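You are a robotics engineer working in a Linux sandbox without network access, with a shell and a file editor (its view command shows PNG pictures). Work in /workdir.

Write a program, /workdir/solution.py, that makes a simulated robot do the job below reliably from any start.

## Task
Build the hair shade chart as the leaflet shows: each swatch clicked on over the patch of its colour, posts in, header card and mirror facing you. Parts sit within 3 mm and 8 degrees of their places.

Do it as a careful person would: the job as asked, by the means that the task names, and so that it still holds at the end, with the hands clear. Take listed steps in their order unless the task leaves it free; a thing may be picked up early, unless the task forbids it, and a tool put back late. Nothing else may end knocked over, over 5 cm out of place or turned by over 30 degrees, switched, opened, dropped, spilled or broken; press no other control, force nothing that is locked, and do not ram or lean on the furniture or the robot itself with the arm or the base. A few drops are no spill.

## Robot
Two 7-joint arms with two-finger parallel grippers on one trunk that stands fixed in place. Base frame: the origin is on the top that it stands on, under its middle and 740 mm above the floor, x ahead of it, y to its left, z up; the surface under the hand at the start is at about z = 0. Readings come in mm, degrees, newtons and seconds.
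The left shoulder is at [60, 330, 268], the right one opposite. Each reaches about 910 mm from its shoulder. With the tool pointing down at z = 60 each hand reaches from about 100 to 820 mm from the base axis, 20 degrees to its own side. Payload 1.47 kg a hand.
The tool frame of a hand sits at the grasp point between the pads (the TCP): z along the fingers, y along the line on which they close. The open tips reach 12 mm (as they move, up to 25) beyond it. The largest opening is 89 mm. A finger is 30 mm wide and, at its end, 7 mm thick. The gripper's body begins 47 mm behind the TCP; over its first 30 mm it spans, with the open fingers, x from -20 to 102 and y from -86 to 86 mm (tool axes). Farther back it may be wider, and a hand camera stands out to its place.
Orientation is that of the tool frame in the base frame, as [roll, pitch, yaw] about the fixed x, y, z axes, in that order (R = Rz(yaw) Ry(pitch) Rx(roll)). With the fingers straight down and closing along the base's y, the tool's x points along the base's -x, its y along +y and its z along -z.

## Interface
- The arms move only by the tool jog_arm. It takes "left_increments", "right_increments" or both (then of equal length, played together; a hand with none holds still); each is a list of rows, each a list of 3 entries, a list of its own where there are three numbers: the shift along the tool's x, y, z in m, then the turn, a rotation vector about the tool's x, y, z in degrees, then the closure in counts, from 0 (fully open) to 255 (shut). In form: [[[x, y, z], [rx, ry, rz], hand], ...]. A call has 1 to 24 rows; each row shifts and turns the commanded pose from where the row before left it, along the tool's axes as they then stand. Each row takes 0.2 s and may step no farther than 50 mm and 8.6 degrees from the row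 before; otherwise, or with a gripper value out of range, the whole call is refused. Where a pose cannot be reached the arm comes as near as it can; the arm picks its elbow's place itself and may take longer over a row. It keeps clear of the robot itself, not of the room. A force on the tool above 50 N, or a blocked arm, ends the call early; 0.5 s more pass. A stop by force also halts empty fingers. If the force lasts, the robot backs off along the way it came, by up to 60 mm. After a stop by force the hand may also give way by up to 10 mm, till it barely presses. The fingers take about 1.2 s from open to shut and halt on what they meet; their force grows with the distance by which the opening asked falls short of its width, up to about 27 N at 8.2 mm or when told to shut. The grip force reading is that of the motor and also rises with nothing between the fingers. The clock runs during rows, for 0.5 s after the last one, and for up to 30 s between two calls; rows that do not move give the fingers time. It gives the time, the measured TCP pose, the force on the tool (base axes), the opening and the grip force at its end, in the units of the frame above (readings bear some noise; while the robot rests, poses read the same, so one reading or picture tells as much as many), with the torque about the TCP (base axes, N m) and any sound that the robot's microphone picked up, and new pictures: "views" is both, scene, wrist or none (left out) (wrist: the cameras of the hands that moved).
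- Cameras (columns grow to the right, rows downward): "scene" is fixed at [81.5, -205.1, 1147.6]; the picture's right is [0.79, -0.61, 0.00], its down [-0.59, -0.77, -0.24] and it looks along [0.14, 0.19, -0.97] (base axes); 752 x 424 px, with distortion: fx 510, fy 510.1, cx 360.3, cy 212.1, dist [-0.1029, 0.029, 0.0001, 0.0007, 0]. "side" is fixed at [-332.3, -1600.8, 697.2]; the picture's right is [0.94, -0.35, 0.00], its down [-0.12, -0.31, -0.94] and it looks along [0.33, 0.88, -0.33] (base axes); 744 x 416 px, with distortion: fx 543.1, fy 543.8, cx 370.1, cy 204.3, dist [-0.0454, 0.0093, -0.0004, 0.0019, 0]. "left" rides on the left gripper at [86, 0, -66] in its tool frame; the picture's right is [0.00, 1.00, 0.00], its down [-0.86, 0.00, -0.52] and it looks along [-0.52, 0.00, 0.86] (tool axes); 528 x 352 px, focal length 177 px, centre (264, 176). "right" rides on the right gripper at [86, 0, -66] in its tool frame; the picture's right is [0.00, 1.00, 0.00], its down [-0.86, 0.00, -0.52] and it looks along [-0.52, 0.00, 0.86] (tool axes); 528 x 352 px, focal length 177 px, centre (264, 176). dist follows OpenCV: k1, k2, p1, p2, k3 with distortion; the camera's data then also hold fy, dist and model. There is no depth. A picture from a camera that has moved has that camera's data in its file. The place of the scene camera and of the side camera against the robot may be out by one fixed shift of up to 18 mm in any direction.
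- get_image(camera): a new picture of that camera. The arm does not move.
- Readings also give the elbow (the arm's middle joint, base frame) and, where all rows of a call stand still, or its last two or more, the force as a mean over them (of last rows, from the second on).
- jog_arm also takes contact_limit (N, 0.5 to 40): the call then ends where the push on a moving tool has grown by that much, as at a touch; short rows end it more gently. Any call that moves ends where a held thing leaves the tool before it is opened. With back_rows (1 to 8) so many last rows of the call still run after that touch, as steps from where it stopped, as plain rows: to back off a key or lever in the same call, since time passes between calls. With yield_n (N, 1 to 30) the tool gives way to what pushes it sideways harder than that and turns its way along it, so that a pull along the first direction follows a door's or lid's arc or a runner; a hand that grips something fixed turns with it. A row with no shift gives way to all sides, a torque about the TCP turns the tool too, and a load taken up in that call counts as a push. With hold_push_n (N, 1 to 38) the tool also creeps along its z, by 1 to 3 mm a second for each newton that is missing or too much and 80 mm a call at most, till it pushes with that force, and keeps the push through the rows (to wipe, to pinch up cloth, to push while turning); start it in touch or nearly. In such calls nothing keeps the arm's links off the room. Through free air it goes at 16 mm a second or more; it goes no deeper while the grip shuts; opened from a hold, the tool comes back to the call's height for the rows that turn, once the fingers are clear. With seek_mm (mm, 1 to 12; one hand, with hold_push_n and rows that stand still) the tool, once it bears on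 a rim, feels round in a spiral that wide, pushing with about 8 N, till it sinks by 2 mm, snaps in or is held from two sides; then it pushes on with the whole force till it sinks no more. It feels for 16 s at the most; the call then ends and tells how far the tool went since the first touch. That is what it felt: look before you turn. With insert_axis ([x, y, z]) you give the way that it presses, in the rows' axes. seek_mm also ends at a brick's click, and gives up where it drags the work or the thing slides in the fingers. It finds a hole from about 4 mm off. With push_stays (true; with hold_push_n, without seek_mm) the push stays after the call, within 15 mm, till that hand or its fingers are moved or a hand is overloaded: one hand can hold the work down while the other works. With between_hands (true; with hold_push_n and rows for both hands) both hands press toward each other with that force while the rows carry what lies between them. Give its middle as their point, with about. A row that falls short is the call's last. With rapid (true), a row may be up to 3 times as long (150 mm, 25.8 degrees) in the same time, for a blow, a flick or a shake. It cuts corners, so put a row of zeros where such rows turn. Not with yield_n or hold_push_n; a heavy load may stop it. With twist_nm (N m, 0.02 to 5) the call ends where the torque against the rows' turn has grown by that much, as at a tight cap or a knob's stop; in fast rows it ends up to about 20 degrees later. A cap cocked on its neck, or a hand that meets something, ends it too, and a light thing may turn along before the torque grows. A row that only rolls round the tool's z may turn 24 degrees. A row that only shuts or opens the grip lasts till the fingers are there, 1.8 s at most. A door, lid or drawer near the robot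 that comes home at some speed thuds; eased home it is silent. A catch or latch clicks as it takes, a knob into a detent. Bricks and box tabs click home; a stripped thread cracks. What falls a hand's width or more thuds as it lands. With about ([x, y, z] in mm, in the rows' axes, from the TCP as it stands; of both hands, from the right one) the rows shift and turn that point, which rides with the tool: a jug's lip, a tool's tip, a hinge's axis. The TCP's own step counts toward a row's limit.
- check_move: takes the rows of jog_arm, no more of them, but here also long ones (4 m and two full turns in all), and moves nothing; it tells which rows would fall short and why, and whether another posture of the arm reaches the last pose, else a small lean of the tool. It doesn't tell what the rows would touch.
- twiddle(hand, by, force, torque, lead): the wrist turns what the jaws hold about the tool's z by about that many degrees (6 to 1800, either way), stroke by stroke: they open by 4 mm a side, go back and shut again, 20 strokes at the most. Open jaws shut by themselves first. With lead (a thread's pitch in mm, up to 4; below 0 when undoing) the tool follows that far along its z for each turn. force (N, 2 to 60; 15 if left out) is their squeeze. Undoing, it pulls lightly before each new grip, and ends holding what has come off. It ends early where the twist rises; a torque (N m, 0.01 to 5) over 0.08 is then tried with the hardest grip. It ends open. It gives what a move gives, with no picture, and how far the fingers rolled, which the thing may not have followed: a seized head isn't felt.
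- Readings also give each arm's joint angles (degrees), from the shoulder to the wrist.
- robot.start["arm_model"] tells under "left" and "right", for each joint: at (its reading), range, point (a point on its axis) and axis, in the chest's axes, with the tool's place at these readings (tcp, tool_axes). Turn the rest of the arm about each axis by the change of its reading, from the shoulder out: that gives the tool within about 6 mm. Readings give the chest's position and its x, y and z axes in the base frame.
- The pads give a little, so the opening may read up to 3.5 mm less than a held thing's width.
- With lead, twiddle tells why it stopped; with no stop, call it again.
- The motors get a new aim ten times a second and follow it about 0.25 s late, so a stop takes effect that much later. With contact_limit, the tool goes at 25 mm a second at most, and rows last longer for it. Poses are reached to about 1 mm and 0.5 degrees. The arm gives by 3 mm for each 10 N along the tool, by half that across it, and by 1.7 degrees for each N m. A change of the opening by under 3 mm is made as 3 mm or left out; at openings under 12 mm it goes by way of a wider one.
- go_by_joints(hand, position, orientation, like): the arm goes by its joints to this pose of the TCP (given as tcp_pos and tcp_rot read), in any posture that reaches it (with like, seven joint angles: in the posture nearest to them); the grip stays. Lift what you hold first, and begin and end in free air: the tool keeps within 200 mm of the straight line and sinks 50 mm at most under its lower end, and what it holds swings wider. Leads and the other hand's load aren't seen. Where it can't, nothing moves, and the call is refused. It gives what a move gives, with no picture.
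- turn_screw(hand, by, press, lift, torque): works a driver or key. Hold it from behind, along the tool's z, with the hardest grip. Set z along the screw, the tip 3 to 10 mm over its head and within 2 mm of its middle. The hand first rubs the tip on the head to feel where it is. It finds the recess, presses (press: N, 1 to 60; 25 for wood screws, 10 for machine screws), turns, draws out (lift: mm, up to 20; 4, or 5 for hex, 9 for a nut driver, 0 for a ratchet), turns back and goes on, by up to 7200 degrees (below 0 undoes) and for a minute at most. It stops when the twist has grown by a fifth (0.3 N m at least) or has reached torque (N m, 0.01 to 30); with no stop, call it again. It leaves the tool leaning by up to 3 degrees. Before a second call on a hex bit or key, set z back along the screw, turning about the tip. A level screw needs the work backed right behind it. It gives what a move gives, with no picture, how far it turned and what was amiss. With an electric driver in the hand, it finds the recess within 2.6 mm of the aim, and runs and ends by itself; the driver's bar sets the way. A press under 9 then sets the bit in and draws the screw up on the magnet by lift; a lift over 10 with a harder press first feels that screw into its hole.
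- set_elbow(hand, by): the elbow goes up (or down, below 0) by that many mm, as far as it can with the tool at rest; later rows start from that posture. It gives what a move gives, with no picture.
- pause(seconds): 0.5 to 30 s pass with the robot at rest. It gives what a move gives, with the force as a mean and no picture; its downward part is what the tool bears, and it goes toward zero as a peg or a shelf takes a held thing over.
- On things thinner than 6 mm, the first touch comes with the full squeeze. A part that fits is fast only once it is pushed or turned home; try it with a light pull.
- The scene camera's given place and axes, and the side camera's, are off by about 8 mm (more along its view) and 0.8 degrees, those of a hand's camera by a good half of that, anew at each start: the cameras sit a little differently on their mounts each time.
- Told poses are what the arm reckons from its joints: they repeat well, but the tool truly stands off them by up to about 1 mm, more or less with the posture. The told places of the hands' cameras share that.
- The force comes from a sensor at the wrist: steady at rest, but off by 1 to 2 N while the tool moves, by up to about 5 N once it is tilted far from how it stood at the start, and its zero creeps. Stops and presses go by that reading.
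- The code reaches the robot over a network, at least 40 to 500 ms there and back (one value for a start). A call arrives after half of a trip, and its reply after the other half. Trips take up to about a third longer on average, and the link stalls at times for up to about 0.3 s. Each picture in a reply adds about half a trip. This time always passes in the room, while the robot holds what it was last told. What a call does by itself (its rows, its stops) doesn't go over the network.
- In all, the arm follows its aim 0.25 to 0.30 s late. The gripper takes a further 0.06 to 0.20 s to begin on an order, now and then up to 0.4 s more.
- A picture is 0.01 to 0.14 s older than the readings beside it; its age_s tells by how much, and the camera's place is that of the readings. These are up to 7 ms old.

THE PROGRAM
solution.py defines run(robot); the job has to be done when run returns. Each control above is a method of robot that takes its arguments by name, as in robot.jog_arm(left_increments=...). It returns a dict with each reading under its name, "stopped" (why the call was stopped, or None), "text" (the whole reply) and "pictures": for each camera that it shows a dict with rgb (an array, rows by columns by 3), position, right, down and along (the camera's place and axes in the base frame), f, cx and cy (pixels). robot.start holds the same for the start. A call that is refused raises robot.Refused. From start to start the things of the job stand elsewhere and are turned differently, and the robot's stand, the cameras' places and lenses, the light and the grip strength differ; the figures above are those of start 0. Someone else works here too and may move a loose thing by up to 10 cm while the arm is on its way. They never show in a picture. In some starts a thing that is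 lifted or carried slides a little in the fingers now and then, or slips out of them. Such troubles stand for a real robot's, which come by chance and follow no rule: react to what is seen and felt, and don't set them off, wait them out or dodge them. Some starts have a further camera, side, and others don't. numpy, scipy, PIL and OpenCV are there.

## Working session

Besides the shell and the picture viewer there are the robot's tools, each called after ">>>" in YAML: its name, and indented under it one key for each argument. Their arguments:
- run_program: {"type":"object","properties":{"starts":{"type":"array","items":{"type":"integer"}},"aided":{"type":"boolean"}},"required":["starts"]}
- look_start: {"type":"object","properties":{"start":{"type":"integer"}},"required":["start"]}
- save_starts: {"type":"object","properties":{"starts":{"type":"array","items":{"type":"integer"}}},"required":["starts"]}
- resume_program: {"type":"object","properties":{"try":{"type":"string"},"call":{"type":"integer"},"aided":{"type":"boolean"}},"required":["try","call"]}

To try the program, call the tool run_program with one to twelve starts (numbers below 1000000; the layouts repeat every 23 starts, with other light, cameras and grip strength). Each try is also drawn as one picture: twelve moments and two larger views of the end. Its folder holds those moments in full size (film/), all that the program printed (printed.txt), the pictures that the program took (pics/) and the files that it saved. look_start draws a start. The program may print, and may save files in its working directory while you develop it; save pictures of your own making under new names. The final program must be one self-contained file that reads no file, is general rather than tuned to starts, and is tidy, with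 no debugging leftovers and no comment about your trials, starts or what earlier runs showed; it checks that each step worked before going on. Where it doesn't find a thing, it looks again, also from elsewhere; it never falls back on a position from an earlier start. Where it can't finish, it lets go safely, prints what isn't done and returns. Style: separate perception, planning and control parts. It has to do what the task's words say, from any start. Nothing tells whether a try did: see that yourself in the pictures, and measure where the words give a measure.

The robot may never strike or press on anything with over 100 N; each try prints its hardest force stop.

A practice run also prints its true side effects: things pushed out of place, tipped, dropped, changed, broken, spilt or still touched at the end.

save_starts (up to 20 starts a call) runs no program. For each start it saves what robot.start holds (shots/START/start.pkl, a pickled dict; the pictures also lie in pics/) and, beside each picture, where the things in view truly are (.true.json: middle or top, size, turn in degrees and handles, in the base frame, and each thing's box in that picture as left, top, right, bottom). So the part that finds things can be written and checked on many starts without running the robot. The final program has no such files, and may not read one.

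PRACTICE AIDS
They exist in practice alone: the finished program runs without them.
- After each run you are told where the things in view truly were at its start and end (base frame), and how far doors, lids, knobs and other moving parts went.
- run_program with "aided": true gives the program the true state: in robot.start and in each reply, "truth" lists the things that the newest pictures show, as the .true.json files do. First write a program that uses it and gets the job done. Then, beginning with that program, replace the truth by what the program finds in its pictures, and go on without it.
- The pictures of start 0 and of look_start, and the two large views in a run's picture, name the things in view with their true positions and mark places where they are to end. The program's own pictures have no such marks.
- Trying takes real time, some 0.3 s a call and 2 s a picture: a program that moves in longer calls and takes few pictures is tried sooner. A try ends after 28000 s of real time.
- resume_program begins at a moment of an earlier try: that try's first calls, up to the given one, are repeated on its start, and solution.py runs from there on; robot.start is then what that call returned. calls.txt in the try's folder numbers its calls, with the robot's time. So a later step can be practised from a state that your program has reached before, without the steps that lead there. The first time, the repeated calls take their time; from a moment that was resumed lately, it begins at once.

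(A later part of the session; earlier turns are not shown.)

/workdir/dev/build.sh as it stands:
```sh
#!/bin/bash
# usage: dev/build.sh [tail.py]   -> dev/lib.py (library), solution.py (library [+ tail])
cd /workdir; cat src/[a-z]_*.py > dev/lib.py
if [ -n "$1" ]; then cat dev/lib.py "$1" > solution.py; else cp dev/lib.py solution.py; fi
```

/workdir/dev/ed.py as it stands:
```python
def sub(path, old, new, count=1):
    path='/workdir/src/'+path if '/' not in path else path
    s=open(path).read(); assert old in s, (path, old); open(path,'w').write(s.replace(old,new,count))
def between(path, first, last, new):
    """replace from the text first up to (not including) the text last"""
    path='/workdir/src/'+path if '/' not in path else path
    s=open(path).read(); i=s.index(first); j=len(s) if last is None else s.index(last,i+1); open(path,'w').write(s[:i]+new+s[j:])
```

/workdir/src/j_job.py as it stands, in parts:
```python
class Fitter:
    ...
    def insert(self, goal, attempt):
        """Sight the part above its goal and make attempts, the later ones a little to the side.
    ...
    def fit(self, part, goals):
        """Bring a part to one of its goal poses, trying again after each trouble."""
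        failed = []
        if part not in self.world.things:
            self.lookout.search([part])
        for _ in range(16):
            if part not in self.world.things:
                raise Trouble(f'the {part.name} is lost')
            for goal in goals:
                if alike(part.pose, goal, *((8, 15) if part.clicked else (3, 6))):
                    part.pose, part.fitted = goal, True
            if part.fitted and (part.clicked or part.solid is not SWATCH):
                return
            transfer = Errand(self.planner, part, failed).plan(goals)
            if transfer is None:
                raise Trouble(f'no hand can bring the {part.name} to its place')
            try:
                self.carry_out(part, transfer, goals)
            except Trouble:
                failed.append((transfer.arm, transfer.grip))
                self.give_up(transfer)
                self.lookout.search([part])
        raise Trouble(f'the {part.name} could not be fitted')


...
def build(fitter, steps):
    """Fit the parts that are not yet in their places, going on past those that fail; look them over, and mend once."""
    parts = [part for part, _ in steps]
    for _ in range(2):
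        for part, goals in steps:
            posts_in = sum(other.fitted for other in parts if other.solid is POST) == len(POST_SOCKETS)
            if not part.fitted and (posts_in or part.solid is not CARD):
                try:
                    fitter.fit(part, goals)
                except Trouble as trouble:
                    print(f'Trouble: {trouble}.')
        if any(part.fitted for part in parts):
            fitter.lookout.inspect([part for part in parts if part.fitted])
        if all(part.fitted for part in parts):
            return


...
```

```bash
cd /workdir && sed -n 1250,1567p solution.py
```

```text
# ---- gripping and carrying parts --------------------------------------------

class Grip:
    """A pinch on a part: at the origin of a frame, along its y, with the hand leaning about that line."""

    def __init__(self, frame, width, lean, cost, play=15):
        self.tool = frame @ turn(y=lean) @ DOWN @ shift(z=10 - finger_tip(width))
        self.width, self.cost = width, cost + (lean / 12) ** 2
        self.skew = np.eye(4)  # how the part may turn as the fingers close on it
        self.tolerance = 2.5  # how far from the width they may come to rest
        self.opening, self.release = (width + play, max(width + 8, 16)) if width else (0, 0)

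    def hover(self, pose, rise=None):
        """The tool backed away from the part; by default until it is above all small things."""
        tool = pose @ self.tool
        tip = carry(tool, (0, 0, finger_tip(self.width)))
        way_out = unit([0, 0, 1] - tool[2, 1] * tool[:3, 1])  # upwards along the pads
        return shift(*way_out * (max(60, (122 - tip[2]) / way_out[2]) if rise is None else rise)) @ tool


def grips(frame, width, leans, cost=0.0, play=15):
    """Pinches with the camera on either side."""
    return [Grip(frame @ turn(z=yaw), width, lean, cost, play) for yaw in (0, 180) for lean in leans]


def lowest_corner(lean):
    """Where the leaning fingers reach lowest, in the frame of their grip."""
    return carry(turn(y=lean), (15 * np.sign(lean), 0, -10))


def swatch_grips(leans, cost=0.0, play=15):
    """The head is held by its sides, with the fingertips just above its underside."""
    return [grip for lean in leans
            for grip in grips(shift(z=3 - lowest_corner(lean)[2]) @ turn(z=90), 26, [lean], cost, play)]


def post_grips(yaw, width, cost):
    """The column is held by the middle of the fingers or, where room is scarce, by their leading halves."""
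    frame = shift(z=72) @ turn(z=yaw)
    halves = [Grip(frame @ turn(z=side) @ shift(9 * np.sign(lean), 0, 8), width, lean, cost + 5, 10)
              for side in (0, 180) for lean in LEANS[1:]]
    return grips(frame, width, LEANS, cost) + halves


def touches(spot, cost):
    """The tips of the shut fingers on the origin of a frame."""
    return [Grip(spot @ turn(z=yaw) @ shift(*-lowest_corner(lean)), 0, lean, cost)
            for lean in LEANS[:7] for yaw in range(0, 360, 45)]


LEANS = (0, 15, -15, 28, -28, 40, -40, 52)
GRIPS = {
    SWATCH: swatch_grips(LEANS) + swatch_grips(LEANS[:5], cost=8, play=8),
    POST: post_grips(0, 16, cost=0) + post_grips(90, 20, cost=1),
    MIRROR: grips(shift(*DISC[:3, 3]) @ turn(z=90), 58, LEANS) + grips(DISC @ shift(z=10), 8, LEANS, cost=6, play=24),
    CARD: [grip for along in (0, -40, 40)
           for grip in grips(shift(along, 0, 66), 5, LEANS[:5], abs(along) / 5, play=27)]}
PRESSES = touches(shift(z=18), 0)  # on a swatch's head
DRAGS = PRESSES + touches(shift(0, -32, 14), 14)  # on its head or on its hair
FEET = [(x, y, 6, 9) for x, y in grid((-8, 8), (-8, 8))]
FILLINGS = {SWATCH: beads((0, 0, 9), (0, -50, 9), 15),
            POST: np.r_[beads((0, 0, 30), (0, 0, 96), 13), FEET],
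            MIRROR: np.r_[[(*DISC[:3, 3], 30), (0, 0, 28, 12)], FEET],
            CARD: np.concatenate([beads((-102, 0, z), (102, 0, z), 8) for z in (6, 42, 79)])}
LIFTS = {SWATCH: 52, POST: 52, MIRROR: 52, CARD: 105}  # how high above its place a part is carried


# Where a fallen part can be pinched: a frame with the fingers closing along y, the width, and face spots (x, z).
HEAD_SIDE, HEAD_TOP = [grid(np.linspace(-12, 12, 9), np.linspace(-high, high, 9)) for high in (8, 12)]
COLUMN = grid((-6, 0, 6), np.linspace(-10, 10, 5))
PINCHES = {SWATCH: ((shift(z=9) @ turn(z=90), 26, HEAD_SIDE), (shift(z=9), 26, HEAD_SIDE),
                    (shift(z=9) @ turn(x=90), 18, HEAD_TOP)),
           POST: [(shift(z=z) @ turn(z=yaw), width, COLUMN) for z in (76, 36) for yaw, width in ((0, 16), (90, 20))],
           MIRROR: ((DISC @ turn(z=90), 58, grid(np.linspace(-3, 3, 5), (-3, 0, 3))),
                    (shift(z=6) @ turn(z=90), 29.6, grid(np.linspace(-14, 14, 9), (-5, 0, 5))))}
OVERHANGS = {MIRROR: 58}  # the width that the fingers have to rise past when they leave a part
# The tilts at which a fallen part is let go, the best first.  A swatch that lies on its side or upside down is first
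# stood on its head's end, and a mirror on its face is first laid on its back.  Some tilts leave it to settle by itself.
RIGHTINGS = {SWATCH: ([np.eye(4), turn(x=-35)], [turn(x=-98), turn(x=-90) @ turn(z=10), turn(x=-90) @ turn(z=-10)]),
             POST: ([np.eye(4)],), MIRROR: ([np.eye(4)], [turn(x=-125)])}


def load_of(solid, held):
    """Spheres in the tool frame that fill a part which sits in the hand with a pose."""
    return np.c_[carry(held, FILLINGS[solid][:, :3]), FILLINGS[solid][:, 3]]


@dataclass
class Reach:
    """How a hand comes down on a part and lifts it."""
    cost: float
    postures: np.ndarray  # from hovering (first) by the grip to the lifted part (last)


@dataclass
class Transfer:
    """How one hand takes a part to a pose."""
    cost: float
    arm: Arm
    grip: Grip
    goal: np.ndarray
    pick: Reach
    place: Reach


class Errand:
    """Plans how a part gets to its goal: directly, or by way of a stop where it is gripped anew."""

    EASY = 18.0  # a transfer that costs no more is taken as it is
    RISKY = 75.0  # one that costs more is a last resort

    def __init__(self, planner, part, failed=()):
        self.planner, self.world, self.part, self.failed = planner, planner.world, part, list(failed)
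        self.reaches = {}
        self.parkings = {arm: planner.parkings(planner.other(arm)) for arm in planner.arms}

    def reach(self, arm, grip, pose, opening):
        key = arm, grip, pose.tobytes(), opening
        if key not in self.reaches:
            self.reaches[key] = self.find_reach(arm, grip, pose, opening)
        return self.reaches[key]

    def find_reach(self, arm, grip, pose, opening):
        """The cheapest way for an arm to come down on the part in a pose and lift it; None if there is none."""
        part, board = self.part, self.world.board
        top, bottom = grip.hover(pose), grip.hover(pose, 0)
        tools = np.array([shift(*share * (top - bottom)[:3, 3]) @ bottom for share in (1, 0.7, 0.45, 0.2, 0)]
                         + [shift(z=share * LIFTS[part.solid]) @ bottom for share in (0.5, 1)])
        edges = carry(pose, part.solid.samples[::2, :3])
        touched = [part, board] if edges[:, 2].min() > SOCKET_FLOOR - 2 else [part]
        holders = touched + [thing for thing in self.world.things if thing.gap(edges).min() < 4]
        load, best = load_of(part.solid, inverse(grip.tool)) if grip.width else None, None
        for elbow in ELBOWS:
            if best and best.cost <= abs(elbow) / 12:
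                break
            postures, good = arm.solve(tools, arm.seeds(tools, elbow))
            if good.all() and np.ptp(postures, axis=0).max() < 60:
                clear = min(self.planner.clearance(arm, postures[:5], opening, None, touched, alone=True).min(),
                            self.planner.clearance(arm, postures[5:], grip.width, load, holders, alone=True).min() + 5,
                            self.planner.room(arm, postures[::2], self.parkings[arm]).min(1).max() - 30)
                cost = abs(elbow) / 12 + 2 * max(0, 9 - clear) + 0.5 * max(0, 25 - arm.slack(postures).min())
                if clear > 1 and (not best or cost < best.cost):
                    best = Reach(cost, postures)
        return best

    def direct(self, start, goals, choices, limit=np.inf):
        """The cheapest transfer from a pose to one of some goals; None if there is none within a cost."""
        away = {arm: np.linalg.norm(start[:3, 3] - arm.foot) for arm in self.planner.arms}
        options = [(grip.cost + 6 * self.failed.count((arm, grip)) + away[arm] / 400, arm, grip)
                   for arm in away for grip in choices]
        best = None
        for cost, arm, grip in sorted(options, key=itemgetter(0)):
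            pick = cost < limit and self.reach(arm, grip, start @ grip.skew, grip.opening)
            for goal in goals if pick and cost + pick.cost < limit else ():
                place = self.reach(arm, grip, goal, grip.release)
                total = cost + pick.cost + place.cost if place else np.inf
                if total < limit:
                    best, limit = Transfer(total, arm, grip, goal, pick, place), total
        return best

    def room_around(self, places, level=0):
        """The free distance around places on the table or on the board, the part itself aside."""
        points = np.c_[places[:, :2], np.full(len(places), level + 9)]
        return np.minimum(self.world.room(points, level, self.part), self.planner.trunk_gap(points))

    def free_stops(self, tilt=np.eye(4)):
        """Poses of the part with room all round, those near it and near the board first."""
        places = grid(*[np.arange(values.min(), values.max(), 30) for values in self.world.outline.T])
        from_feet = cdist(places, [arm.foot[:2] for arm in self.planner.arms]).min(1)
        room = np.minimum(self.room_around(places), from_feet - 150)
        away = cdist(places, [self.part.pose[:2, 3], self.world.board.pose[:2, 3]]).sum(1)
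        spots = []
        for index in np.argsort(away - 8 * np.minimum(room, 90)):
            if room[index] > 55 and all(np.linalg.norm(places[index] - spot) > 90 for spot in spots):
                spots.append(places[index])
        return [flat(*spot, heading(self.part.pose) + yaw) @ resting(self.part.solid, tilt)
                for spot in spots[:8] for yaw in (0, 45, -45, 90, -90, 135, -135, 180)]

    def drag_stops(self):
        """Poses to which the part can be dragged in a straight line, the roomiest first."""
        part, stops = self.part, []
        level = BOARD_TOP if part.corners[:, 2].min() > 12 else 0
        outline, middle = carry(part.pose, part.solid.samples[::5, :3])[:, :2], carry(part.pose, part.solid.middle)[:2]
        room = self.room_around(outline, level).min()
        for step in np.concatenate([circle(length, 16) for length in (15, 30, 55, 80)]):
            rooms = [self.room_around(outline + share * step, level).min() for share in np.linspace(0.2, 1, 5)]
            borne = not level or self.world.board.gap(np.r_[middle + step, BOARD_TOP / 2]) < -8
            if borne and min(rooms) > min(room - (3 if part.fallen else 0.5), 8):
                luck = self.planner.chance.exponential(6 * len(self.failed[1:]))
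                stops.append((np.linalg.norm(step) / 5 - rooms[-1] + luck, shift(*step) @ part.pose))
        return [stop for _, stop in sorted(stops, key=itemgetter(0))]

    def detour(self, best, stops, choices, goals=None):
        """The best transfer so far, or a much cheaper one to a stop from where the part is easy to take on."""
        limit = best.cost - 5 if best else np.inf
        for stop in stops:
            if limit < self.EASY:
                break
            first = self.direct(self.part.pose, [stop], choices, limit)
            if first and self.direct(stop, goals or [stop], GRIPS[self.part.solid], self.EASY - 4):
                best, limit = first, first.cost - 5
        return best

    def best_pinch(self, start, end, frame, width, face, lean, play):
        """The grip with a lean that covers most of a face and keeps the hand clear at both ends; else None."""
        frames = [frame @ turn(y=lean) @ shift(aside, 0, back) @ turn(y=-lean)
                  for aside, back in grid((0, -6, 6, -12, 12, -16, 16), np.arange(-2, 25, 1.5))]
        options = [Grip(moved, width, lean, (15 - play) / 2, play) for moved in frames]
        tools = np.array([grip.tool for grip in options])
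        on_pads = (face - tools[:, None, :3, 3]) @ tools[:, :3, :3] - [0, 0, finger_tip(width) - 16]
        covered = (np.abs(on_pads[..., ::2]) < (14, 15)).all(2).mean(1)
        hand = np.r_[hand_spheres(width + 2), hand_spheres(width + play)]
        needed = hand[:, 3] + np.where(hand[:, 3] < 6, 2, 5)
        for index in np.argsort(-covered, kind='stable')[:np.count_nonzero(covered > 0.06)]:
            centres = carry(tools[index], hand[:, :3])
            first, last = carry(start, centres), carry(end, centres)
            if ((np.minimum(first[:, 2], last[:, 2]) > needed).all()
                    and (self.part.solid.gap(centres) > hand[:, 3] - 0.5).all()
                    and (self.world.gap(first, [self.part]) > needed).all()
                    and (self.planner.trunk_gap(first) > needed + 9).all()):
                options[index].cost += 20 * (1 - covered[index]) + 2 / covered[index] - 2
                return options[index]
        return None

    def pinches(self, start, end, frame, width, spots, plays):
        """Grips on one pair of faces that can take the part from one pose to another."""
        face, found = carry(frame, np.insert(spots, 1, 0, axis=1)), []
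        for pinch in (frame, frame @ turn(z=180)):
            first, last = (np.degrees(np.arctan2(*(pose @ pinch)[2, [0, 2]])) for pose in (start, end))
            upright = pinch @ turn(y=first)
            for lean, play in grid((0, -15, 15, -25, 25, -33, 33, -45, 45, -56, 56), plays):
                last_lean = (first + lean - last + 180) % 360 - 180
                grip = abs(last_lean) < 86 and self.best_pinch(start, end, upright, width, face, lean, play)
                if grip:
                    grip.cost += (last_lean / 16) ** 2 + self.planner.chance.exponential(3 * len(self.failed[1:]))
                    grip.release = max(grip.release, OVERHANGS.get(self.part.solid, 0) + 8)
                    found.append(grip)
        return found

    def turning_grips(self, start, tilt):
        """Grips that can take the part from a pose and set it on the table with a tilt.

        Where the faces to be pinched stand askew, the fingers may also close level.  They
        then turn the part, or hold it by its edges, so that it rights itself when let go.
        """
        end, found = resting(self.part.solid, tilt), []
        for frame, width, spots in PINCHES[self.part.solid]:
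            upwards = (start @ frame)[2, :3]
            if abs(upwards[1]) < 0.75 and abs((end @ frame)[2, 1]) < 0.01:
                found += self.pinches(start, end, frame, width, spots, (15, 8))
                roll = np.degrees(np.arcsin(upwards[1]))
                skew = frame @ turn(*roll * unit(np.cross(upwards, (0, 1, 0)))) @ inverse(frame)
                for grip in self.pinches(start @ skew, end, frame, width, spots, [15]) if abs(roll) > 8 else ():
                    grip.skew, grip.cost, grip.tolerance = skew, grip.cost + abs(roll) / 8, 2.5 + abs(roll) / 5
                    grip.release += 7
                    found.append(grip)
        return sorted(found, key=lambda grip: grip.cost)[:12]

    def righting(self, start):
        """A transfer that leaves a fallen part on the table, upright or nearer to it; None if there is none."""
        best = None
        for tilts in RIGHTINGS[self.part.solid]:
            for tilt in tilts:
                limit = best.cost if best else np.inf
                best = self.direct(start, self.free_stops(tilt), self.turning_grips(start, tilt), limit) or best
            if best and best.cost < self.RISKY:
                break
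        return best

    def can_take(self, pose, tilt):
        return any(self.reach(arm, grip, pose @ grip.skew, grip.opening)
                   for grip in self.turning_grips(pose, tilt) for arm in self.planner.arms)

    def shifting(self, tilt):
        """A transfer that takes a fallen part as it lies to where it can be righted; None if there is none."""
        choices = self.turning_grips(self.part.pose, tilt)
        for stop in self.free_stops(tilt):
            first = self.direct(self.part.pose, [stop], choices)
            if first and self.righting(stop):
                return first
        return None

    def freeing(self, tilt):
        """A drag that takes a fallen part to where the fingers fit round it, else anywhere; None if there is none."""
        start, solid, fallback = self.part.pose, self.part.solid, None
        above = shift(z=100) @ shift(*(start @ PINCHES[solid][0][0])[:3, 3])
        depth = solid.entry((inverse(start) @ above)[:3, 3], -start[2, :3])
        choices = touches(inverse(start) @ above @ shift(z=-depth), 0)
        for stop in self.drag_stops():
            drag = self.direct(start, [stop], choices)
            if drag and self.can_take(stop, tilt):
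                return drag
            fallback = fallback or drag
        return fallback

    def recovery(self):
        """The next transfer of a fallen part; None if there is none."""
        start = self.part.pose
        tilt = max(LYING[self.part.solid], key=lambda tilt: tilt[2, :3] @ start[2, :3])
        return self.righting(start) or self.shifting(tilt) or self.freeing(tilt)

    def plan(self, goals):
        """The next transfer of the part; None if it cannot be brought to any of the goals."""
        solid, start = self.part.solid, self.part.pose
        if self.part.fitted:
            return self.direct(start, [start], PRESSES)
        if solid is CARD:
            return self.direct(start, goals, GRIPS[CARD])
        if self.part.fallen:
            return self.recovery()
        best = self.detour(self.direct(start, goals, GRIPS[solid]), self.free_stops(), GRIPS[solid], goals)
        if not best or best.cost > self.EASY + 5:
            best = self.detour(best, self.free_stops(), self.turning_grips(start, np.eye(4)), goals)
        return self.detour(best, self.drag_stops(), DRAGS) if solid is SWATCH else best


# =============================================================================
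```

```bash
for i in $(seq 56); do pgrep -f t_replay.py >/dev/null || break; sleep 10; done; cat /tmp/replay_tidy.txt
```

```text
The chart is built.
046_start139 537/537 same 170s
The chart is built.
046_start144 529/529 same 184s
The chart is built.
046_start138 764/764 same 321s
```

```bash
for i in $(seq 56); do pgrep -f "dev/t_replay" >/dev/null || break; sleep 10; done; cat /tmp/replay_tidy.txt; ps aux | grep t_replay | head
```

```text
The chart is built.
046_start139 537/537 same 170s
The chart is built.
046_start144 529/529 same 184s
The chart is built.
046_start138 764/764 same 321s
The chart is built.
046_start159 967/967 same 409s
The chart is built.
The chart is built.
046_start141 796/796 same 292s
046_start160 484/484 same 141s
agent    17523  0.0  0.0   4320  2656 ?        S    15:12   0:00 grep t_replay
```

```bash
cd /workdir && dev/build.sh && md5sum solution.py && python3 dev/unused.py; grep -n "open(\|pickle\|truth\|import os\|time\.sleep" solution.py; awk 'length>120' solution.py | wc -l
```

```text
9291fb74adf41b4cc0eb82fa2d27fe9c  solution.py
unused def run
unused local search score
unused local search score
unused local search score
no docstring: ['__init__', '__init__', '__init__', 'settle', '__init__', 'judged', '__init__', '__init__']
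0
```

>>> run_program:
  starts: [184,185,186,187,188,189,190,191,192,193,194,195]
  aided: false

```text
start 184: the program ran to its end; ended at 698 s after 345 calls; force stops 0; side effects: none; picture: runs/047_start184/film.png
truly, at the start (base frame, mm): grooved post middle [225.0, -215.0, 52.0], turned -11.0 degrees; grooved post middle [461.0, -350.0, 52.0], turned -124.0 degrees; header card middle [465.0, 310.0, 47.0], turned -90.0 degrees; small mirror middle [589.0, -289.0, 47.0], turned 21.0 degrees; black hair swatch middle [472.0, -456.0, 9.0], turned -130.0 degrees; brown hair swatch middle [329.0, 352.0, 9.0], turned -166.0 degrees; gold hair swatch middle [441.0, -236.0, 9.0], turned 128.0 degrees; silver hair swatch middle [88.0, 68.0, 9.0], turned -16.0 degrees; purple hair swatch middle [266.0, -268.0, 9.0], turned 89.0 degrees; red hair swatch middle [70.0, 209.0, 9.0], turned 39.0 degrees; orange hair swatch middle [377.0, 209.0, 9.0], turned -136.0 degrees; pink hair swatch middle [300.0, -369.0, 9.0], turned 99.0 degrees; sealed tint gloves carton middle [680.0, -550.0, 45.0], turned -82.0 degrees; leaflet middle [652.0, 20.0, 133.0], turned -93.0 degrees
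truly, at the end (base frame, mm): grooved post middle [437.0, 102.0, 58.0], turned -90.0 degrees; grooved post middle [438.0, -121.0, 58.0], turned 90.0 degrees; header card middle [437.0, -10.0, 84.0], turned -90.0 degrees; small mirror middle [315.0, -124.0, 53.0], turned -90.0 degrees; black hair swatch middle [350.0, 90.0, 27.0], turned -90.0 degrees; brown hair swatch middle [350.0, 36.0, 27.0], turned -89.0 degrees; gold hair swatch middle [351.0, -18.0, 27.0], turned -90.0 degrees; silver hair swatch middle [351.0, -72.0, 27.0], turned -90.0 degrees; purple hair swatch middle [258.0, 90.0, 27.0], turned -90.0 degrees; red hair swatch middle [258.0, 36.0, 27.0], turned -90.0 degrees; orange hair swatch middle [259.0, -18.0, 27.0], turned -90.0 degrees; pink hair swatch middle [259.0, -72.0, 27.0], turned -90.0 degrees; leaflet middle [652.0, 20.0, 133.0], turned -93.0 degrees
The chart is built.

start 185: the program ran to its end; ended at 537 s after 317 calls; force stops 0; side effects: none; picture: runs/047_start185/film.png
truly, at the start (base frame, mm): grooved post middle [398.0, -362.0, 52.0], turned -40.0 degrees; grooved post middle [488.0, -67.0, 52.0], turned -31.0 degrees; header card middle [465.0, 310.0, 47.0], turned -90.0 degrees; small mirror middle [278.0, -234.0, 47.0], turned -146.0 degrees; black hair swatch middle [398.0, -237.0, 9.0], turned -144.0 degrees; brown hair swatch middle [151.0, 162.0, 9.0], turned 20.0 degrees; gold hair swatch middle [396.0, -559.0, 9.0], turned 97.0 degrees; silver hair swatch middle [387.0, 208.0, 9.0], turned 53.0 degrees; purple hair swatch middle [142.0, -176.0, 9.0], turned -10.0 degrees; red hair swatch middle [402.0, 365.0, 9.0], turned 22.0 degrees; orange hair swatch middle [138.0, -60.0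, 9.0], turned -124.0 degrees; pink hair swatch middle [155.0, -273.0, 9.0], turned -101.0 degrees; leaflet middle [646.0, -108.0, 133.0], turned -89.0 degrees; sealed tint gloves carton middle [680.0, -550.0, 45.0], turned -82.0 degrees
truly, at the end (base frame, mm): grooved post middle [437.0, -122.0, 58.0], turned 90.0 degrees; grooved post middle [437.0, 103.0, 58.0], turned 90.0 degrees; header card middle [437.0, -10.0, 84.0], turned -90.0 degrees; small mirror middle [315.0, -124.0, 53.0], turned -90.0 degrees; black hair swatch middle [350.0, 90.0, 27.0], turned -90.0 degrees; brown hair swatch middle [350.0, 36.0, 27.0], turned -90.0 degrees; gold hair swatch middle [351.0, -18.0, 27.0], turned -89.0 degrees; silver hair swatch middle [351.0, -72.0, 27.0], turned -90.0 degrees; purple hair swatch middle [258.0, 90.0, 27.0], turned -90.0 degrees; red hair swatch middle [258.0, 36.0, 27.0], turned -90.0 degrees; orange hair swatch middle [259.0, -18.0, 27.0], turned -90.0 degrees; pink hair swatch middle [259.0, -72.0, 27.0], turned -90.0 degrees; leaflet middle [646.0, -108.0, 133.0], turned -89.0 degrees
The chart is built.

start 186: the program ran to its end; ended at 787 s after 363 calls; force stops 0; side effects: none; picture: runs/047_start186/film.png
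truly, at the start (base frame, mm): grooved post middle [313.0, -41.0, 52.0], turned 36.0 degrees; grooved post middle [308.0, -223.0, 52.0], turned -92.0 degrees; header card middle [689.0, 315.0, 47.0], turned -135.0 degrees; small mirror middle [91.0, -92.0, 47.0], turned -168.0 degrees; black hair swatch middle [33.0, 203.0, 9.0], turned 116.0 degrees; brown hair swatch middle [575.0, 385.0, 9.0], turned 18.0 degrees; gold hair swatch middle [10.0, -209.0, 9.0], turned -61.0 degrees; silver hair swatch middle [475.0, 445.0, 9.0], turned 13.0 degrees; purple hair swatch middle [245.0, 322.0, 9.0], turned 154.0 degrees; red hair swatch middle [580.0, 480.0, 9.0], turned 65.0 degrees; orange hair swatch middle [380.0, 440.0, 9.0], turned 63.0 degrees; pink hair swatch middle [214.0, -178.0, 9.0], turned -163.0 degrees; leaflet middle [615.0, -1.0, 133.0], turned -134.0 degrees; sealed tint gloves carton middle [233.0, -446.0, 45.0], turned -127.0 degrees
truly, at the end (base frame, mm): grooved post middle [523.0, 187.0, 58.0], turned 45.0 degrees; grooved post middle [365.0, 28.0, 58.0], turned 45.0 degrees; header card middle [444.0, 108.0, 84.0], turned -135.0 degrees; small mirror middle [278.0, 113.0, 53.0], turned -135.0 degrees; black hair swatch middle [453.0, 240.0, 27.0], turned -135.0 degrees; brown hair swatch middle [415.0, 202.0, 27.0], turned -135.0 degrees; gold hair swatch middle [377.0, 164.0, 27.0], turned -135.0 degrees; silver hair swatch middle [339.0, 126.0, 27.0], turned -136.0 degrees; purple hair swatch middle [388.0, 305.0, 27.0], turned -135.0 degrees; red hair swatch middle [350.0, 267.0, 27.0], turned -135.0 degrees; orange hair swatch middle [312.0, 229.0, 27.0], turned -135.0 degrees; pink hair swatch middle [273.0, 191.0, 27.0], turned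 -135.0 degrees; leaflet middle [615.0, -1.0, 133.0], turned -134.0 degrees
The chart is built.

start 187: the program ran to its end; ended at 667 s after 376 calls; force stops 0; side effects: none; picture: runs/047_start187/film.png
truly, at the start (base frame, mm): grooved post middle [392.0, -246.0, 52.0], turned 14.0 degrees; grooved post middle [345.0, -356.0, 52.0], turned -127.0 degrees; header card middle [415.0, 310.0, 47.0], turned -90.0 degrees; small mirror middle [273.0, -279.0, 47.0], turned 145.0 degrees; black hair swatch middle [92.0, -83.0, 9.0], turned -19.0 degrees; brown hair swatch middle [159.0, 423.0, 9.0], turned -7.0 degrees; gold hair swatch middle [454.0, -193.0, 9.0], turned 158.0 degrees; silver hair swatch middle [474.0, 91.0, 9.0], turned 12.0 degrees; purple hair swatch middle [406.0, -439.0, 9.0], turned 127.0 degrees; red hair swatch middle [171.0, 246.0, 9.0], turned 104.0 degrees; orange hair swatch middle [311.0, 292.0, 9.0], turned -35.0 degrees; pink hair swatch middle [246.0, -410.0, 9.0], turned 110.0 degrees; leaflet middle [615.0, -4.0, 133.0], turned -90.0 degrees; blue tester bottle middle [270.0, -990.0, 57.0], turned -65.0 degrees; green tester bottle middle [380.0, -990.0, 57.0], turned -20.0 degrees
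truly, at the end (base frame, mm): grooved post middle [387.0, 102.0, 58.0], turned -90.0 degrees; grooved post middle [387.0, -122.0, 58.0], turned 90.0 degrees; header card middle [387.0, -10.0, 84.0], turned -90.0 degrees; small mirror middle [265.0, -124.0, 53.0], turned -90.0 degrees; black hair swatch middle [300.0, 90.0, 27.0], turned -90.0 degrees; brown hair swatch middle [300.0, 36.0, 27.0], turned -90.0 degrees; gold hair swatch middle [300.0, -18.0, 27.0], turned -90.0 degrees; silver hair swatch middle [300.0, -72.0, 27.0], turned -90.0 degrees; purple hair swatch middle [208.0, 90.0, 27.0], turned -90.0 degrees; red hair swatch middle [209.0, 36.0, 27.0], turned -89.0 degrees; orange hair swatch middle [208.0, -18.0, 27.0], turned -90.0 degrees; pink hair swatch middle [208.0, -72.0, 27.0], turned -90.0 degrees; leaflet middle [615.0, -4.0, 133.0], turned -90.0 degrees
The chart is built.

start 188: the program ran to its end; ended at 614 s after 342 calls; force stops 0; side effects: none; picture: runs/047_start188/film.png
truly, at the start (base frame, mm): grooved post middle [164.0, -80.0, 52.0], turned -96.0 degrees; grooved post middle [350.0, -339.0, 52.0], turned -164.0 degrees; header card middle [465.0, 410.0, 47.0], turned -90.0 degrees; small mirror middle [541.0, -390.0, 47.0], turned -162.0 degrees; black hair swatch middle [411.0, -69.0, 9.0], turned 84.0 degrees; brown hair swatch middle [259.0, 300.0, 9.0], turned -67.0 degrees; gold hair swatch middle [262.0, -122.0, 9.0], turned -25.0 degrees; silver hair swatch middle [588.0, 337.0, 9.0], turned 127.0 degrees; purple hair swatch middle [349.0, -175.0, 9.0], turned 77.0 degrees; red hair swatch middle [142.0, 230.0, 9.0], turned 125.0 degrees; orange hair swatch middle [189.0, 525.0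, 9.0], turned 172.0 degrees; pink hair swatch middle [466.0, -220.0, 9.0], turned -86.0 degrees; leaflet middle [650.0, -16.0, 133.0], turned -94.0 degrees; blue tester bottle middle [320.0, -890.0, 57.0], turned -65.0 degrees; green tester bottle middle [430.0, -890.0, 57.0], turned -20.0 degrees; pink tester bottle middle [320.0, -1000.0, 57.0], turned -140.0 degrees
truly, at the end (base frame, mm): grooved post middle [437.0, 202.0, 58.0], turned 90.0 degrees; grooved post middle [438.0, -22.0, 58.0], turned 90.0 degrees; header card middle [437.0, 90.0, 84.0], turned -90.0 degrees; small mirror middle [315.0, -24.0, 53.0], turned -90.0 degrees; black hair swatch middle [350.0, 190.0, 27.0], turned -90.0 degrees; brown hair swatch middle [350.0, 136.0, 27.0], turned -90.0 degrees; gold hair swatch middle [350.0, 82.0, 27.0], turned -90.0 degrees; silver hair swatch middle [350.0, 28.0, 27.0], turned -90.0 degrees; purple hair swatch middle [259.0, 190.0, 27.0], turned -91.0 degrees; red hair swatch middle [259.0, 136.0, 27.0], turned -89.0 degrees; orange hair swatch middle [258.0, 82.0, 27.0], turned -90.0 degrees; pink hair swatch middle [258.0, 28.0, 27.0], turned -90.0 degrees; leaflet middle [650.0, -16.0, 133.0], turned -94.0 degrees
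The chart is built.

start 189: the program ran to its end; ended at 623 s after 363 calls; force stops 0; side effects: none; picture: runs/047_start189/film.png
truly, at the start (base frame, mm): grooved post middle [222.0, 14.0, 52.0], turned -79.0 degrees; grooved post middle [341.0, -201.0, 52.0], turned -49.0 degrees; header card middle [689.0, 315.0, 47.0], turned -135.0 degrees; small mirror middle [168.0, -206.0, 47.0], turned 87.0 degrees; black hair swatch middle [-62.0, 119.0, 9.0], turned 108.0 degrees; brown hair swatch middle [438.0, 369.0, 9.0], turned -135.0 degrees; gold hair swatch middle [105.0, 207.0, 9.0], turned 21.0 degrees; silver hair swatch middle [588.0, 536.0, 9.0], turned -77.0 degrees; purple hair swatch middle [120.0, -7.0, 9.0], turned 124.0 degrees; red hair swatch middle [603.0, 338.0, 9.0], turned -74.0 degrees; orange hair swatch middle [234.0, 474.0, 9.0], turned 95.0 degrees; pink hair swatch middle [68.0, -137.0, 9.0], turned -134.0 degrees; leaflet middle [536.0, -33.0, 133.0], turned -132.0 degrees
truly, at the end (base frame, mm): grooved post middle [523.0, 186.0, 58.0], turned 45.0 degrees; grooved post middle [365.0, 28.0, 58.0], turned -135.0 degrees; header card middle [444.0, 107.0, 84.0], turned -135.0 degrees; small mirror middle [277.0, 113.0, 53.0], turned -134.0 degrees; black hair swatch middle [453.0, 240.0, 27.0], turned -135.0 degrees; brown hair swatch middle [415.0, 202.0, 27.0], turned -135.0 degrees; gold hair swatch middle [377.0, 164.0, 27.0], turned -135.0 degrees; silver hair swatch middle [338.0, 125.0, 27.0], turned -135.0 degrees; purple hair swatch middle [388.0, 305.0, 27.0], turned -135.0 degrees; red hair swatch middle [350.0, 267.0, 27.0], turned -135.0 degrees; orange hair swatch middle [311.0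, 229.0, 27.0], turned -135.0 degrees; pink hair swatch middle [273.0, 190.0, 27.0], turned -135.0 degrees; leaflet middle [536.0, -33.0, 133.0], turned -132.0 degrees
The chart is built.

start 190: the program ran to its end; ended at 687 s after 397 calls; force stops 0; side effects: none; picture: runs/047_start190/film.png
truly, at the start (base frame, mm): grooved post middle [249.0, -194.0, 52.0], turned -80.0 degrees; grooved post middle [194.0, -347.0, 52.0], turned 166.0 degrees; header card middle [465.0, 310.0, 47.0], turned -90.0 degrees; small mirror middle [406.0, -481.0, 47.0], turned -171.0 degrees; black hair swatch middle [260.0, -441.0, 9.0], turned 39.0 degrees; brown hair swatch middle [573.0, 213.0, 9.0], turned 130.0 degrees; gold hair swatch middle [363.0, -384.0, 9.0], turned -23.0 degrees; silver hair swatch middle [165.0, 336.0, 9.0], turned 12.0 degrees; purple hair swatch middle [567.0, -401.0, 9.0], turned 26.0 degrees; red hair swatch middle [385.0, 444.0, 9.0], turned 165.0 degrees; orange hair swatch middle [132.0, 167.0, 9.0], turned -98.0 degrees; pink hair swatch middle [380.0, -299.0, 9.0], turned 109.0 degrees; leaflet middle [665.0, -92.0, 133.0], turned -89.0 degrees; sealed tint gloves carton middle [680.0, -550.0, 45.0], turned -82.0 degrees
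truly, at the end (base frame, mm): grooved post middle [438.0, 102.0, 58.0], turned 90.0 degrees; grooved post middle [438.0, -122.0, 58.0], turned -90.0 degrees; header card middle [437.0, -10.0, 84.0], turned -90.0 degrees; small mirror middle [316.0, -124.0, 53.0], turned -89.0 degrees; black hair swatch middle [350.0, 90.0, 27.0], turned -90.0 degrees; brown hair swatch middle [350.0, 36.0, 27.0], turned -90.0 degrees; gold hair swatch middle [351.0, -18.0, 27.0], turned -89.0 degrees; silver hair swatch middle [350.0, -72.0, 27.0], turned -90.0 degrees; purple hair swatch middle [258.0, 90.0, 27.0], turned -90.0 degrees; red hair swatch middle [258.0, 36.0, 27.0], turned -90.0 degrees; orange hair swatch middle [258.0, -18.0, 27.0], turned -90.0 degrees; pink hair swatch middle [258.0, -72.0, 27.0], turned -90.0 degrees; leaflet middle [665.0, -92.0, 133.0], turned -89.0 degrees
The chart is built.

start 191: the program ran to its end; ended at 617 s after 328 calls; force stops 0; side effects: none; picture: runs/047_start191/film.png
truly, at the start (base frame, mm): grooved post middle [263.0, -445.0, 52.0], turned 97.0 degrees; grooved post middle [428.0, -325.0, 52.0], turned 96.0 degrees; header card middle [415.0, 310.0, 47.0], turned -90.0 degrees; small mirror middle [259.0, -348.0, 47.0], turned -160.0 degrees; black hair swatch middle [338.0, -501.0, 9.0], turned -116.0 degrees; brown hair swatch middle [510.0, 238.0, 9.0], turned -104.0 degrees; gold hair swatch middle [518.0, -507.0, 9.0], turned -122.0 degrees; silver hair swatch middle [225.0, 195.0, 9.0], turned -169.0 degrees; purple hair swatch middle [228.0, -235.0, 9.0], turned -92.0 degrees; red hair swatch middle [14.0, 132.0, 9.0], turned 107.0 degrees; orange hair swatch middle [96.0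, -80.0, 9.0], turned -51.0 degrees; pink hair swatch middle [603.0, -337.0, 9.0], turned 100.0 degrees; leaflet middle [545.0, -46.0, 133.0], turned -103.0 degrees; sealed tint gloves carton middle [630.0, -550.0, 45.0], turned -82.0 degrees
truly, at the end (base frame, mm): grooved post middle [388.0, -122.0, 58.0], turned -90.0 degrees; grooved post middle [387.0, 103.0, 58.0], turned -90.0 degrees; header card middle [387.0, -10.0, 84.0], turned -90.0 degrees; small mirror middle [265.0, -124.0, 53.0], turned -90.0 degrees; black hair swatch middle [300.0, 90.0, 27.0], turned -90.0 degrees; brown hair swatch middle [300.0, 36.0, 27.0], turned -90.0 degrees; gold hair swatch middle [301.0, -18.0, 27.0], turned -90.0 degrees; silver hair swatch middle [301.0, -72.0, 27.0], turned -90.0 degrees; purple hair swatch middle [208.0, 90.0, 27.0], turned -90.0 degrees; red hair swatch middle [208.0, 36.0, 27.0], turned -90.0 degrees; orange hair swatch middle [209.0, -18.0, 27.0], turned -90.0 degrees; pink hair swatch middle [209.0, -72.0, 27.0], turned -90.0 degrees; leaflet middle [545.0, -46.0, 133.0], turned -103.0 degrees
The chart is built.

start 192: the program ran to its end; ended at 590 s after 350 calls; force stops 0; side effects: none; picture: runs/047_start192/film.png
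truly, at the start (base frame, mm): grooved post middle [158.0, -14.0, 52.0], turned 43.0 degrees; grooved post middle [95.0, -94.0, 52.0], turned -135.0 degrees; header card middle [465.0, 410.0, 47.0], turned -90.0 degrees; small mirror middle [483.0, -120.0, 47.0], turned 165.0 degrees; black hair swatch middle [465.0, -235.0, 9.0], turned 13.0 degrees; brown hair swatch middle [397.0, 327.0, 9.0], turned 148.0 degrees; gold hair swatch middle [645.0, -253.0, 9.0], turned -126.0 degrees; silver hair swatch middle [233.0, 385.0, 9.0], turned 35.0 degrees; purple hair swatch middle [360.0, -220.0, 9.0], turned 170.0 degrees; red hair swatch middle [356.0, 414.0, 9.0], turned -64.0 degrees; orange hair swatch middle [605.0, 323.0, 9.0], turned 75.0 degrees; pink hair swatch middle [211.0, -337.0, 9.0], turned 85.0 degrees; leaflet middle [651.0, 35.0, 133.0], turned -92.0 degrees
truly, at the end (base frame, mm): grooved post middle [437.0, 203.0, 58.0], turned 90.0 degrees; grooved post middle [437.0, -22.0, 58.0], turned 90.0 degrees; header card middle [437.0, 90.0, 84.0], turned -90.0 degrees; small mirror middle [315.0, -23.0, 53.0], turned -90.0 degrees; black hair swatch middle [350.0, 190.0, 27.0], turned -90.0 degrees; brown hair swatch middle [350.0, 136.0, 27.0], turned -90.0 degrees; gold hair swatch middle [350.0, 82.0, 27.0], turned -90.0 degrees; silver hair swatch middle [350.0, 28.0, 27.0], turned -90.0 degrees; purple hair swatch middle [258.0, 190.0, 27.0], turned -90.0 degrees; red hair swatch middle [258.0, 136.0, 27.0], turned -91.0 degrees; orange hair swatch middle [258.0, 82.0, 27.0], turned -90.0 degrees; pink hair swatch middle [258.0, 28.0, 27.0], turned -90.0 degrees; leaflet middle [651.0, 35.0, 133.0], turned -92.0 degrees
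The chart is built.

start 193: the program ran to its end; ended at 700 s after 364 calls; force stops 0; side effects: none; picture: runs/047_start193/film.png
truly, at the start (base frame, mm): grooved post middle [217.0, -306.0, 52.0], turned -143.0 degrees; grooved post middle [480.0, -218.0, 52.0], turned -173.0 degrees; header card middle [415.0, 460.0, 47.0], turned -90.0 degrees; small mirror middle [380.0, -314.0, 47.0], turned -38.0 degrees; black hair swatch middle [116.0, 109.0, 9.0], turned 169.0 degrees; brown hair swatch middle [294.0, 405.0, 9.0], turned -29.0 degrees; gold hair swatch middle [270.0, -77.0, 9.0], turned -66.0 degrees; silver hair swatch middle [182.0, 488.0, 9.0], turned -153.0 degrees; purple hair swatch middle [333.0, -151.0, 9.0], turned 97.0 degrees; red hair swatch middle [202.0, 319.0, 9.0], turned -142.0 degrees; orange hair swatch middle [331.0, 574.0, 9.0], turned 155.0 degrees; pink hair swatch middle [121.0, -154.0, 9.0], turned 6.0 degrees; leaflet middle [582.0, 37.0, 133.0], turned -97.0 degrees; sealed tint gloves carton middle [630.0, -400.0, 45.0], turned -82.0 degrees
truly, at the end (base frame, mm): grooved post middle [387.0, 28.0, 58.0], turned 90.0 degrees; grooved post middle [387.0, 253.0, 58.0], turned 90.0 degrees; header card middle [387.0, 140.0, 84.0], turned -90.0 degrees; small mirror middle [265.0, 26.0, 53.0], turned -90.0 degrees; black hair swatch middle [300.0, 240.0, 27.0], turned -90.0 degrees; brown hair swatch middle [300.0, 186.0, 27.0], turned -90.0 degrees; gold hair swatch middle [300.0, 132.0, 27.0], turned -90.0 degrees; silver hair swatch middle [300.0, 78.0, 27.0], turned -90.0 degrees; purple hair swatch middle [208.0, 240.0, 27.0], turned -90.0 degrees; red hair swatch middle [208.0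, 186.0, 27.0], turned -90.0 degrees; orange hair swatch middle [208.0, 132.0, 27.0], turned -90.0 degrees; pink hair swatch middle [208.0, 78.0, 27.0], turned -90.0 degrees; leaflet middle [582.0, 37.0, 133.0], turned -97.0 degrees
The chart is built.

start 194: the program ran to its end; ended at 648 s after 364 calls; force stops 0; side effects: none; picture: runs/047_start194/film.png
truly, at the start (base frame, mm): grooved post middle [452.0, -370.0, 52.0], turned -144.0 degrees; grooved post middle [258.0, -303.0, 52.0], turned 36.0 degrees; header card middle [465.0, 360.0, 47.0], turned -90.0 degrees; small mirror middle [434.0, -267.0, 47.0], turned -144.0 degrees; black hair swatch middle [150.0, -142.0, 9.0], turned -13.0 degrees; brown hair swatch middle [373.0, 298.0, 9.0], turned 63.0 degrees; gold hair swatch middle [69.0, -224.0, 9.0], turned -27.0 degrees; silver hair swatch middle [275.0, 216.0, 9.0], turned -110.0 degrees; purple hair swatch middle [264.0, -400.0, 9.0], turned -10.0 degrees; red hair swatch middle [376.0, 422.0, 9.0], turned -12.0 degrees; orange hair swatch middle [431.0, 445.0, 9.0], turned 8.0 degrees; pink hair swatch middle [502.0, -82.0, 9.0], turned -174.0 degrees; leaflet middle [657.0, 54.0, 133.0], turned -89.0 degrees
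truly, at the end (base frame, mm): grooved post middle [438.0, -72.0, 58.0], turned 90.0 degrees; grooved post middle [438.0, 153.0, 58.0], turned -90.0 degrees; header card middle [437.0, 40.0, 84.0], turned -90.0 degrees; small mirror middle [315.0, -73.0, 53.0], turned -90.0 degrees; black hair swatch middle [350.0, 140.0, 27.0], turned -90.0 degrees; brown hair swatch middle [350.0, 86.0, 27.0], turned -90.0 degrees; gold hair swatch middle [350.0, 32.0, 27.0], turned -90.0 degrees; silver hair swatch middle [351.0, -22.0, 27.0], turned -90.0 degrees; purple hair swatch middle [258.0, 140.0, 27.0], turned -90.0 degrees; red hair swatch middle [258.0, 86.0, 27.0], turned -90.0 degrees; orange hair swatch middle [258.0, 32.0, 27.0], turned -90.0 degrees; pink hair swatch middle [259.0, -22.0, 27.0], turned -90.0 degrees; leaflet middle [657.0, 54.0, 133.0], turned -89.0 degrees
The chart is built.

start 195: the program ran to its end; ended at 648 s after 372 calls; force stops 0; side effects: none; picture: runs/047_start195/film.png
truly, at the start (base frame, mm): grooved post middle [168.0, -6.0, 52.0], turned 134.0 degrees; grooved post middle [472.0, 11.0, 52.0], turned -27.0 degrees; header card middle [465.0, 510.0, 47.0], turned -90.0 degrees; small mirror middle [543.0, -89.0, 47.0], turned -39.0 degrees; black hair swatch middle [174.0, -191.0, 9.0], turned -166.0 degrees; brown hair swatch middle [86.0, 458.0, 9.0], turned 171.0 degrees; gold hair swatch middle [134.0, 109.0, 9.0], turned 138.0 degrees; silver hair swatch middle [278.0, 500.0, 9.0], turned -122.0 degrees; purple hair swatch middle [432.0, -185.0, 9.0], turned -106.0 degrees; red hair swatch middle [89.0, 589.0, 9.0], turned -79.0 degrees; orange hair swatch middle [361.0, 584.0, 9.0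], turned -174.0 degrees; pink hair swatch middle [267.0, -22.0, 9.0], turned 35.0 degrees; leaflet middle [615.0, 225.0, 133.0], turned -92.0 degrees
truly, at the end (base frame, mm): grooved post middle [437.0, 78.0, 58.0], turned -90.0 degrees; grooved post middle [437.0, 302.0, 58.0], turned 90.0 degrees; header card middle [437.0, 189.0, 84.0], turned -90.0 degrees; small mirror middle [316.0, 76.0, 53.0], turned -90.0 degrees; black hair swatch middle [351.0, 291.0, 27.0], turned -91.0 degrees; brown hair swatch middle [350.0, 236.0, 27.0], turned -90.0 degrees; gold hair swatch middle [350.0, 182.0, 27.0], turned -90.0 degrees; silver hair swatch middle [350.0, 128.0, 27.0], turned -90.0 degrees; purple hair swatch middle [258.0, 290.0, 27.0], turned -90.0 degrees; red hair swatch middle [259.0, 236.0, 27.0], turned -91.0 degrees; orange hair swatch middle [258.0, 182.0, 27.0], turned -90.0 degrees; pink hair swatch middle [258.0, 128.0, 27.0], turned -90.0 degrees; leaflet middle [615.0, 225.0, 133.0], turned -92.0 degrees
The chart is built.
```

```bash
cd /workdir && ls runs/047_start184; head -5 runs/047_start184/calls.txt | cut -c1-400; for d in runs/047_*; do echo $d $(grep -ci "thud" $d/calls.txt) $(grep -ci "left the tool\|leaves the tool\|slip" $d/calls.txt) "$(cat $d/printed.txt | tr '\n' ' ')"; done
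```

```text
calls.txt
film
film.png
pics
printed.txt
solution.py
1 1.2 s jog_arm
2 2.7 s jog_arm
3 7.3 s go_by_joints
4 12.2 s go_by_joints
5 12.6 s get_image
runs/047_start184 0 0 The chart is built. 
runs/047_start185 0 0 The chart is built. 
runs/047_start186 0 0 The chart is built. 
runs/047_start187 0 0 The chart is built. 
runs/047_start188 0 0 The chart is built. 
runs/047_start189 0 0 The chart is built. 
runs/047_start190 0 0 The chart is built. 
runs/047_start191 0 0 The chart is built. 
runs/047_start192 0 0 The chart is built. 
runs/047_start193 0 0 The chart is built. 
runs/047_start194 0 0 The chart is built. 
runs/047_start195 0 0 The chart is built. 
```

View /workdir/runs/047_start186/film.png

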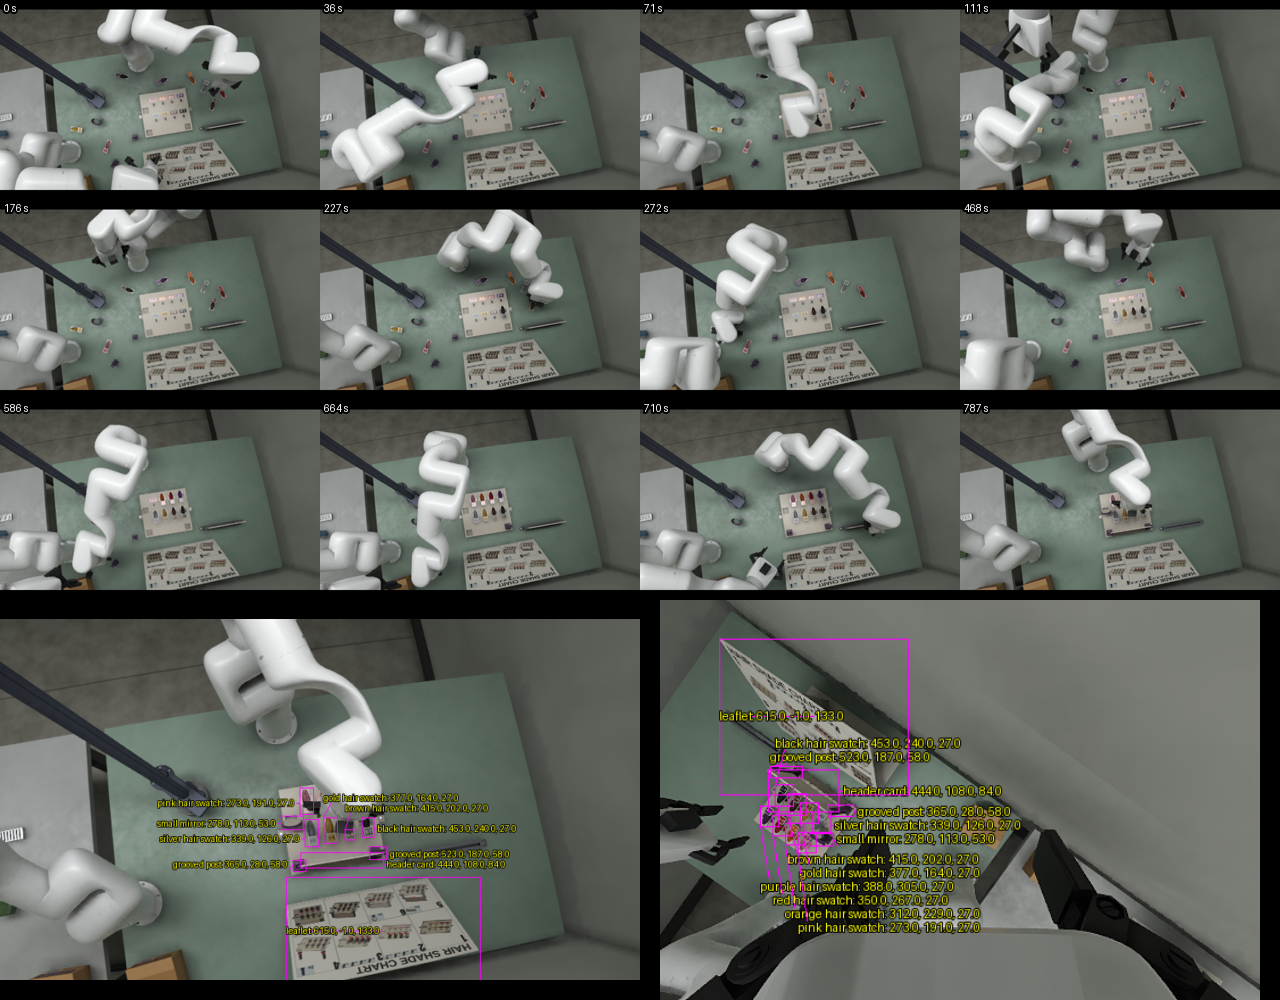

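```bash
cd /workdir && python3 - <<'E'
import sys; sys.path.insert(0,'dev')
from ed import sub
sub('src/j_job.py','''            except Trouble:
                failed.append((transfer.arm, transfer.grip))
''','''            except Trouble as trouble:
                print(f'Trying again: {trouble}.')
                failed.append((transfer.arm, transfer.grip))
''')
E
dev/build.sh && diff runs/047_start184/solution.py solution.py; python3 -m py_compile solution.py && md5sum solution.py
```

```text
2230c2230,2231
<             except Trouble:
---
>             except Trouble as trouble:
>                 print(f'Trying again: {trouble}.')
246b8a8859d605008573eb0e3999aae2  solution.py
```

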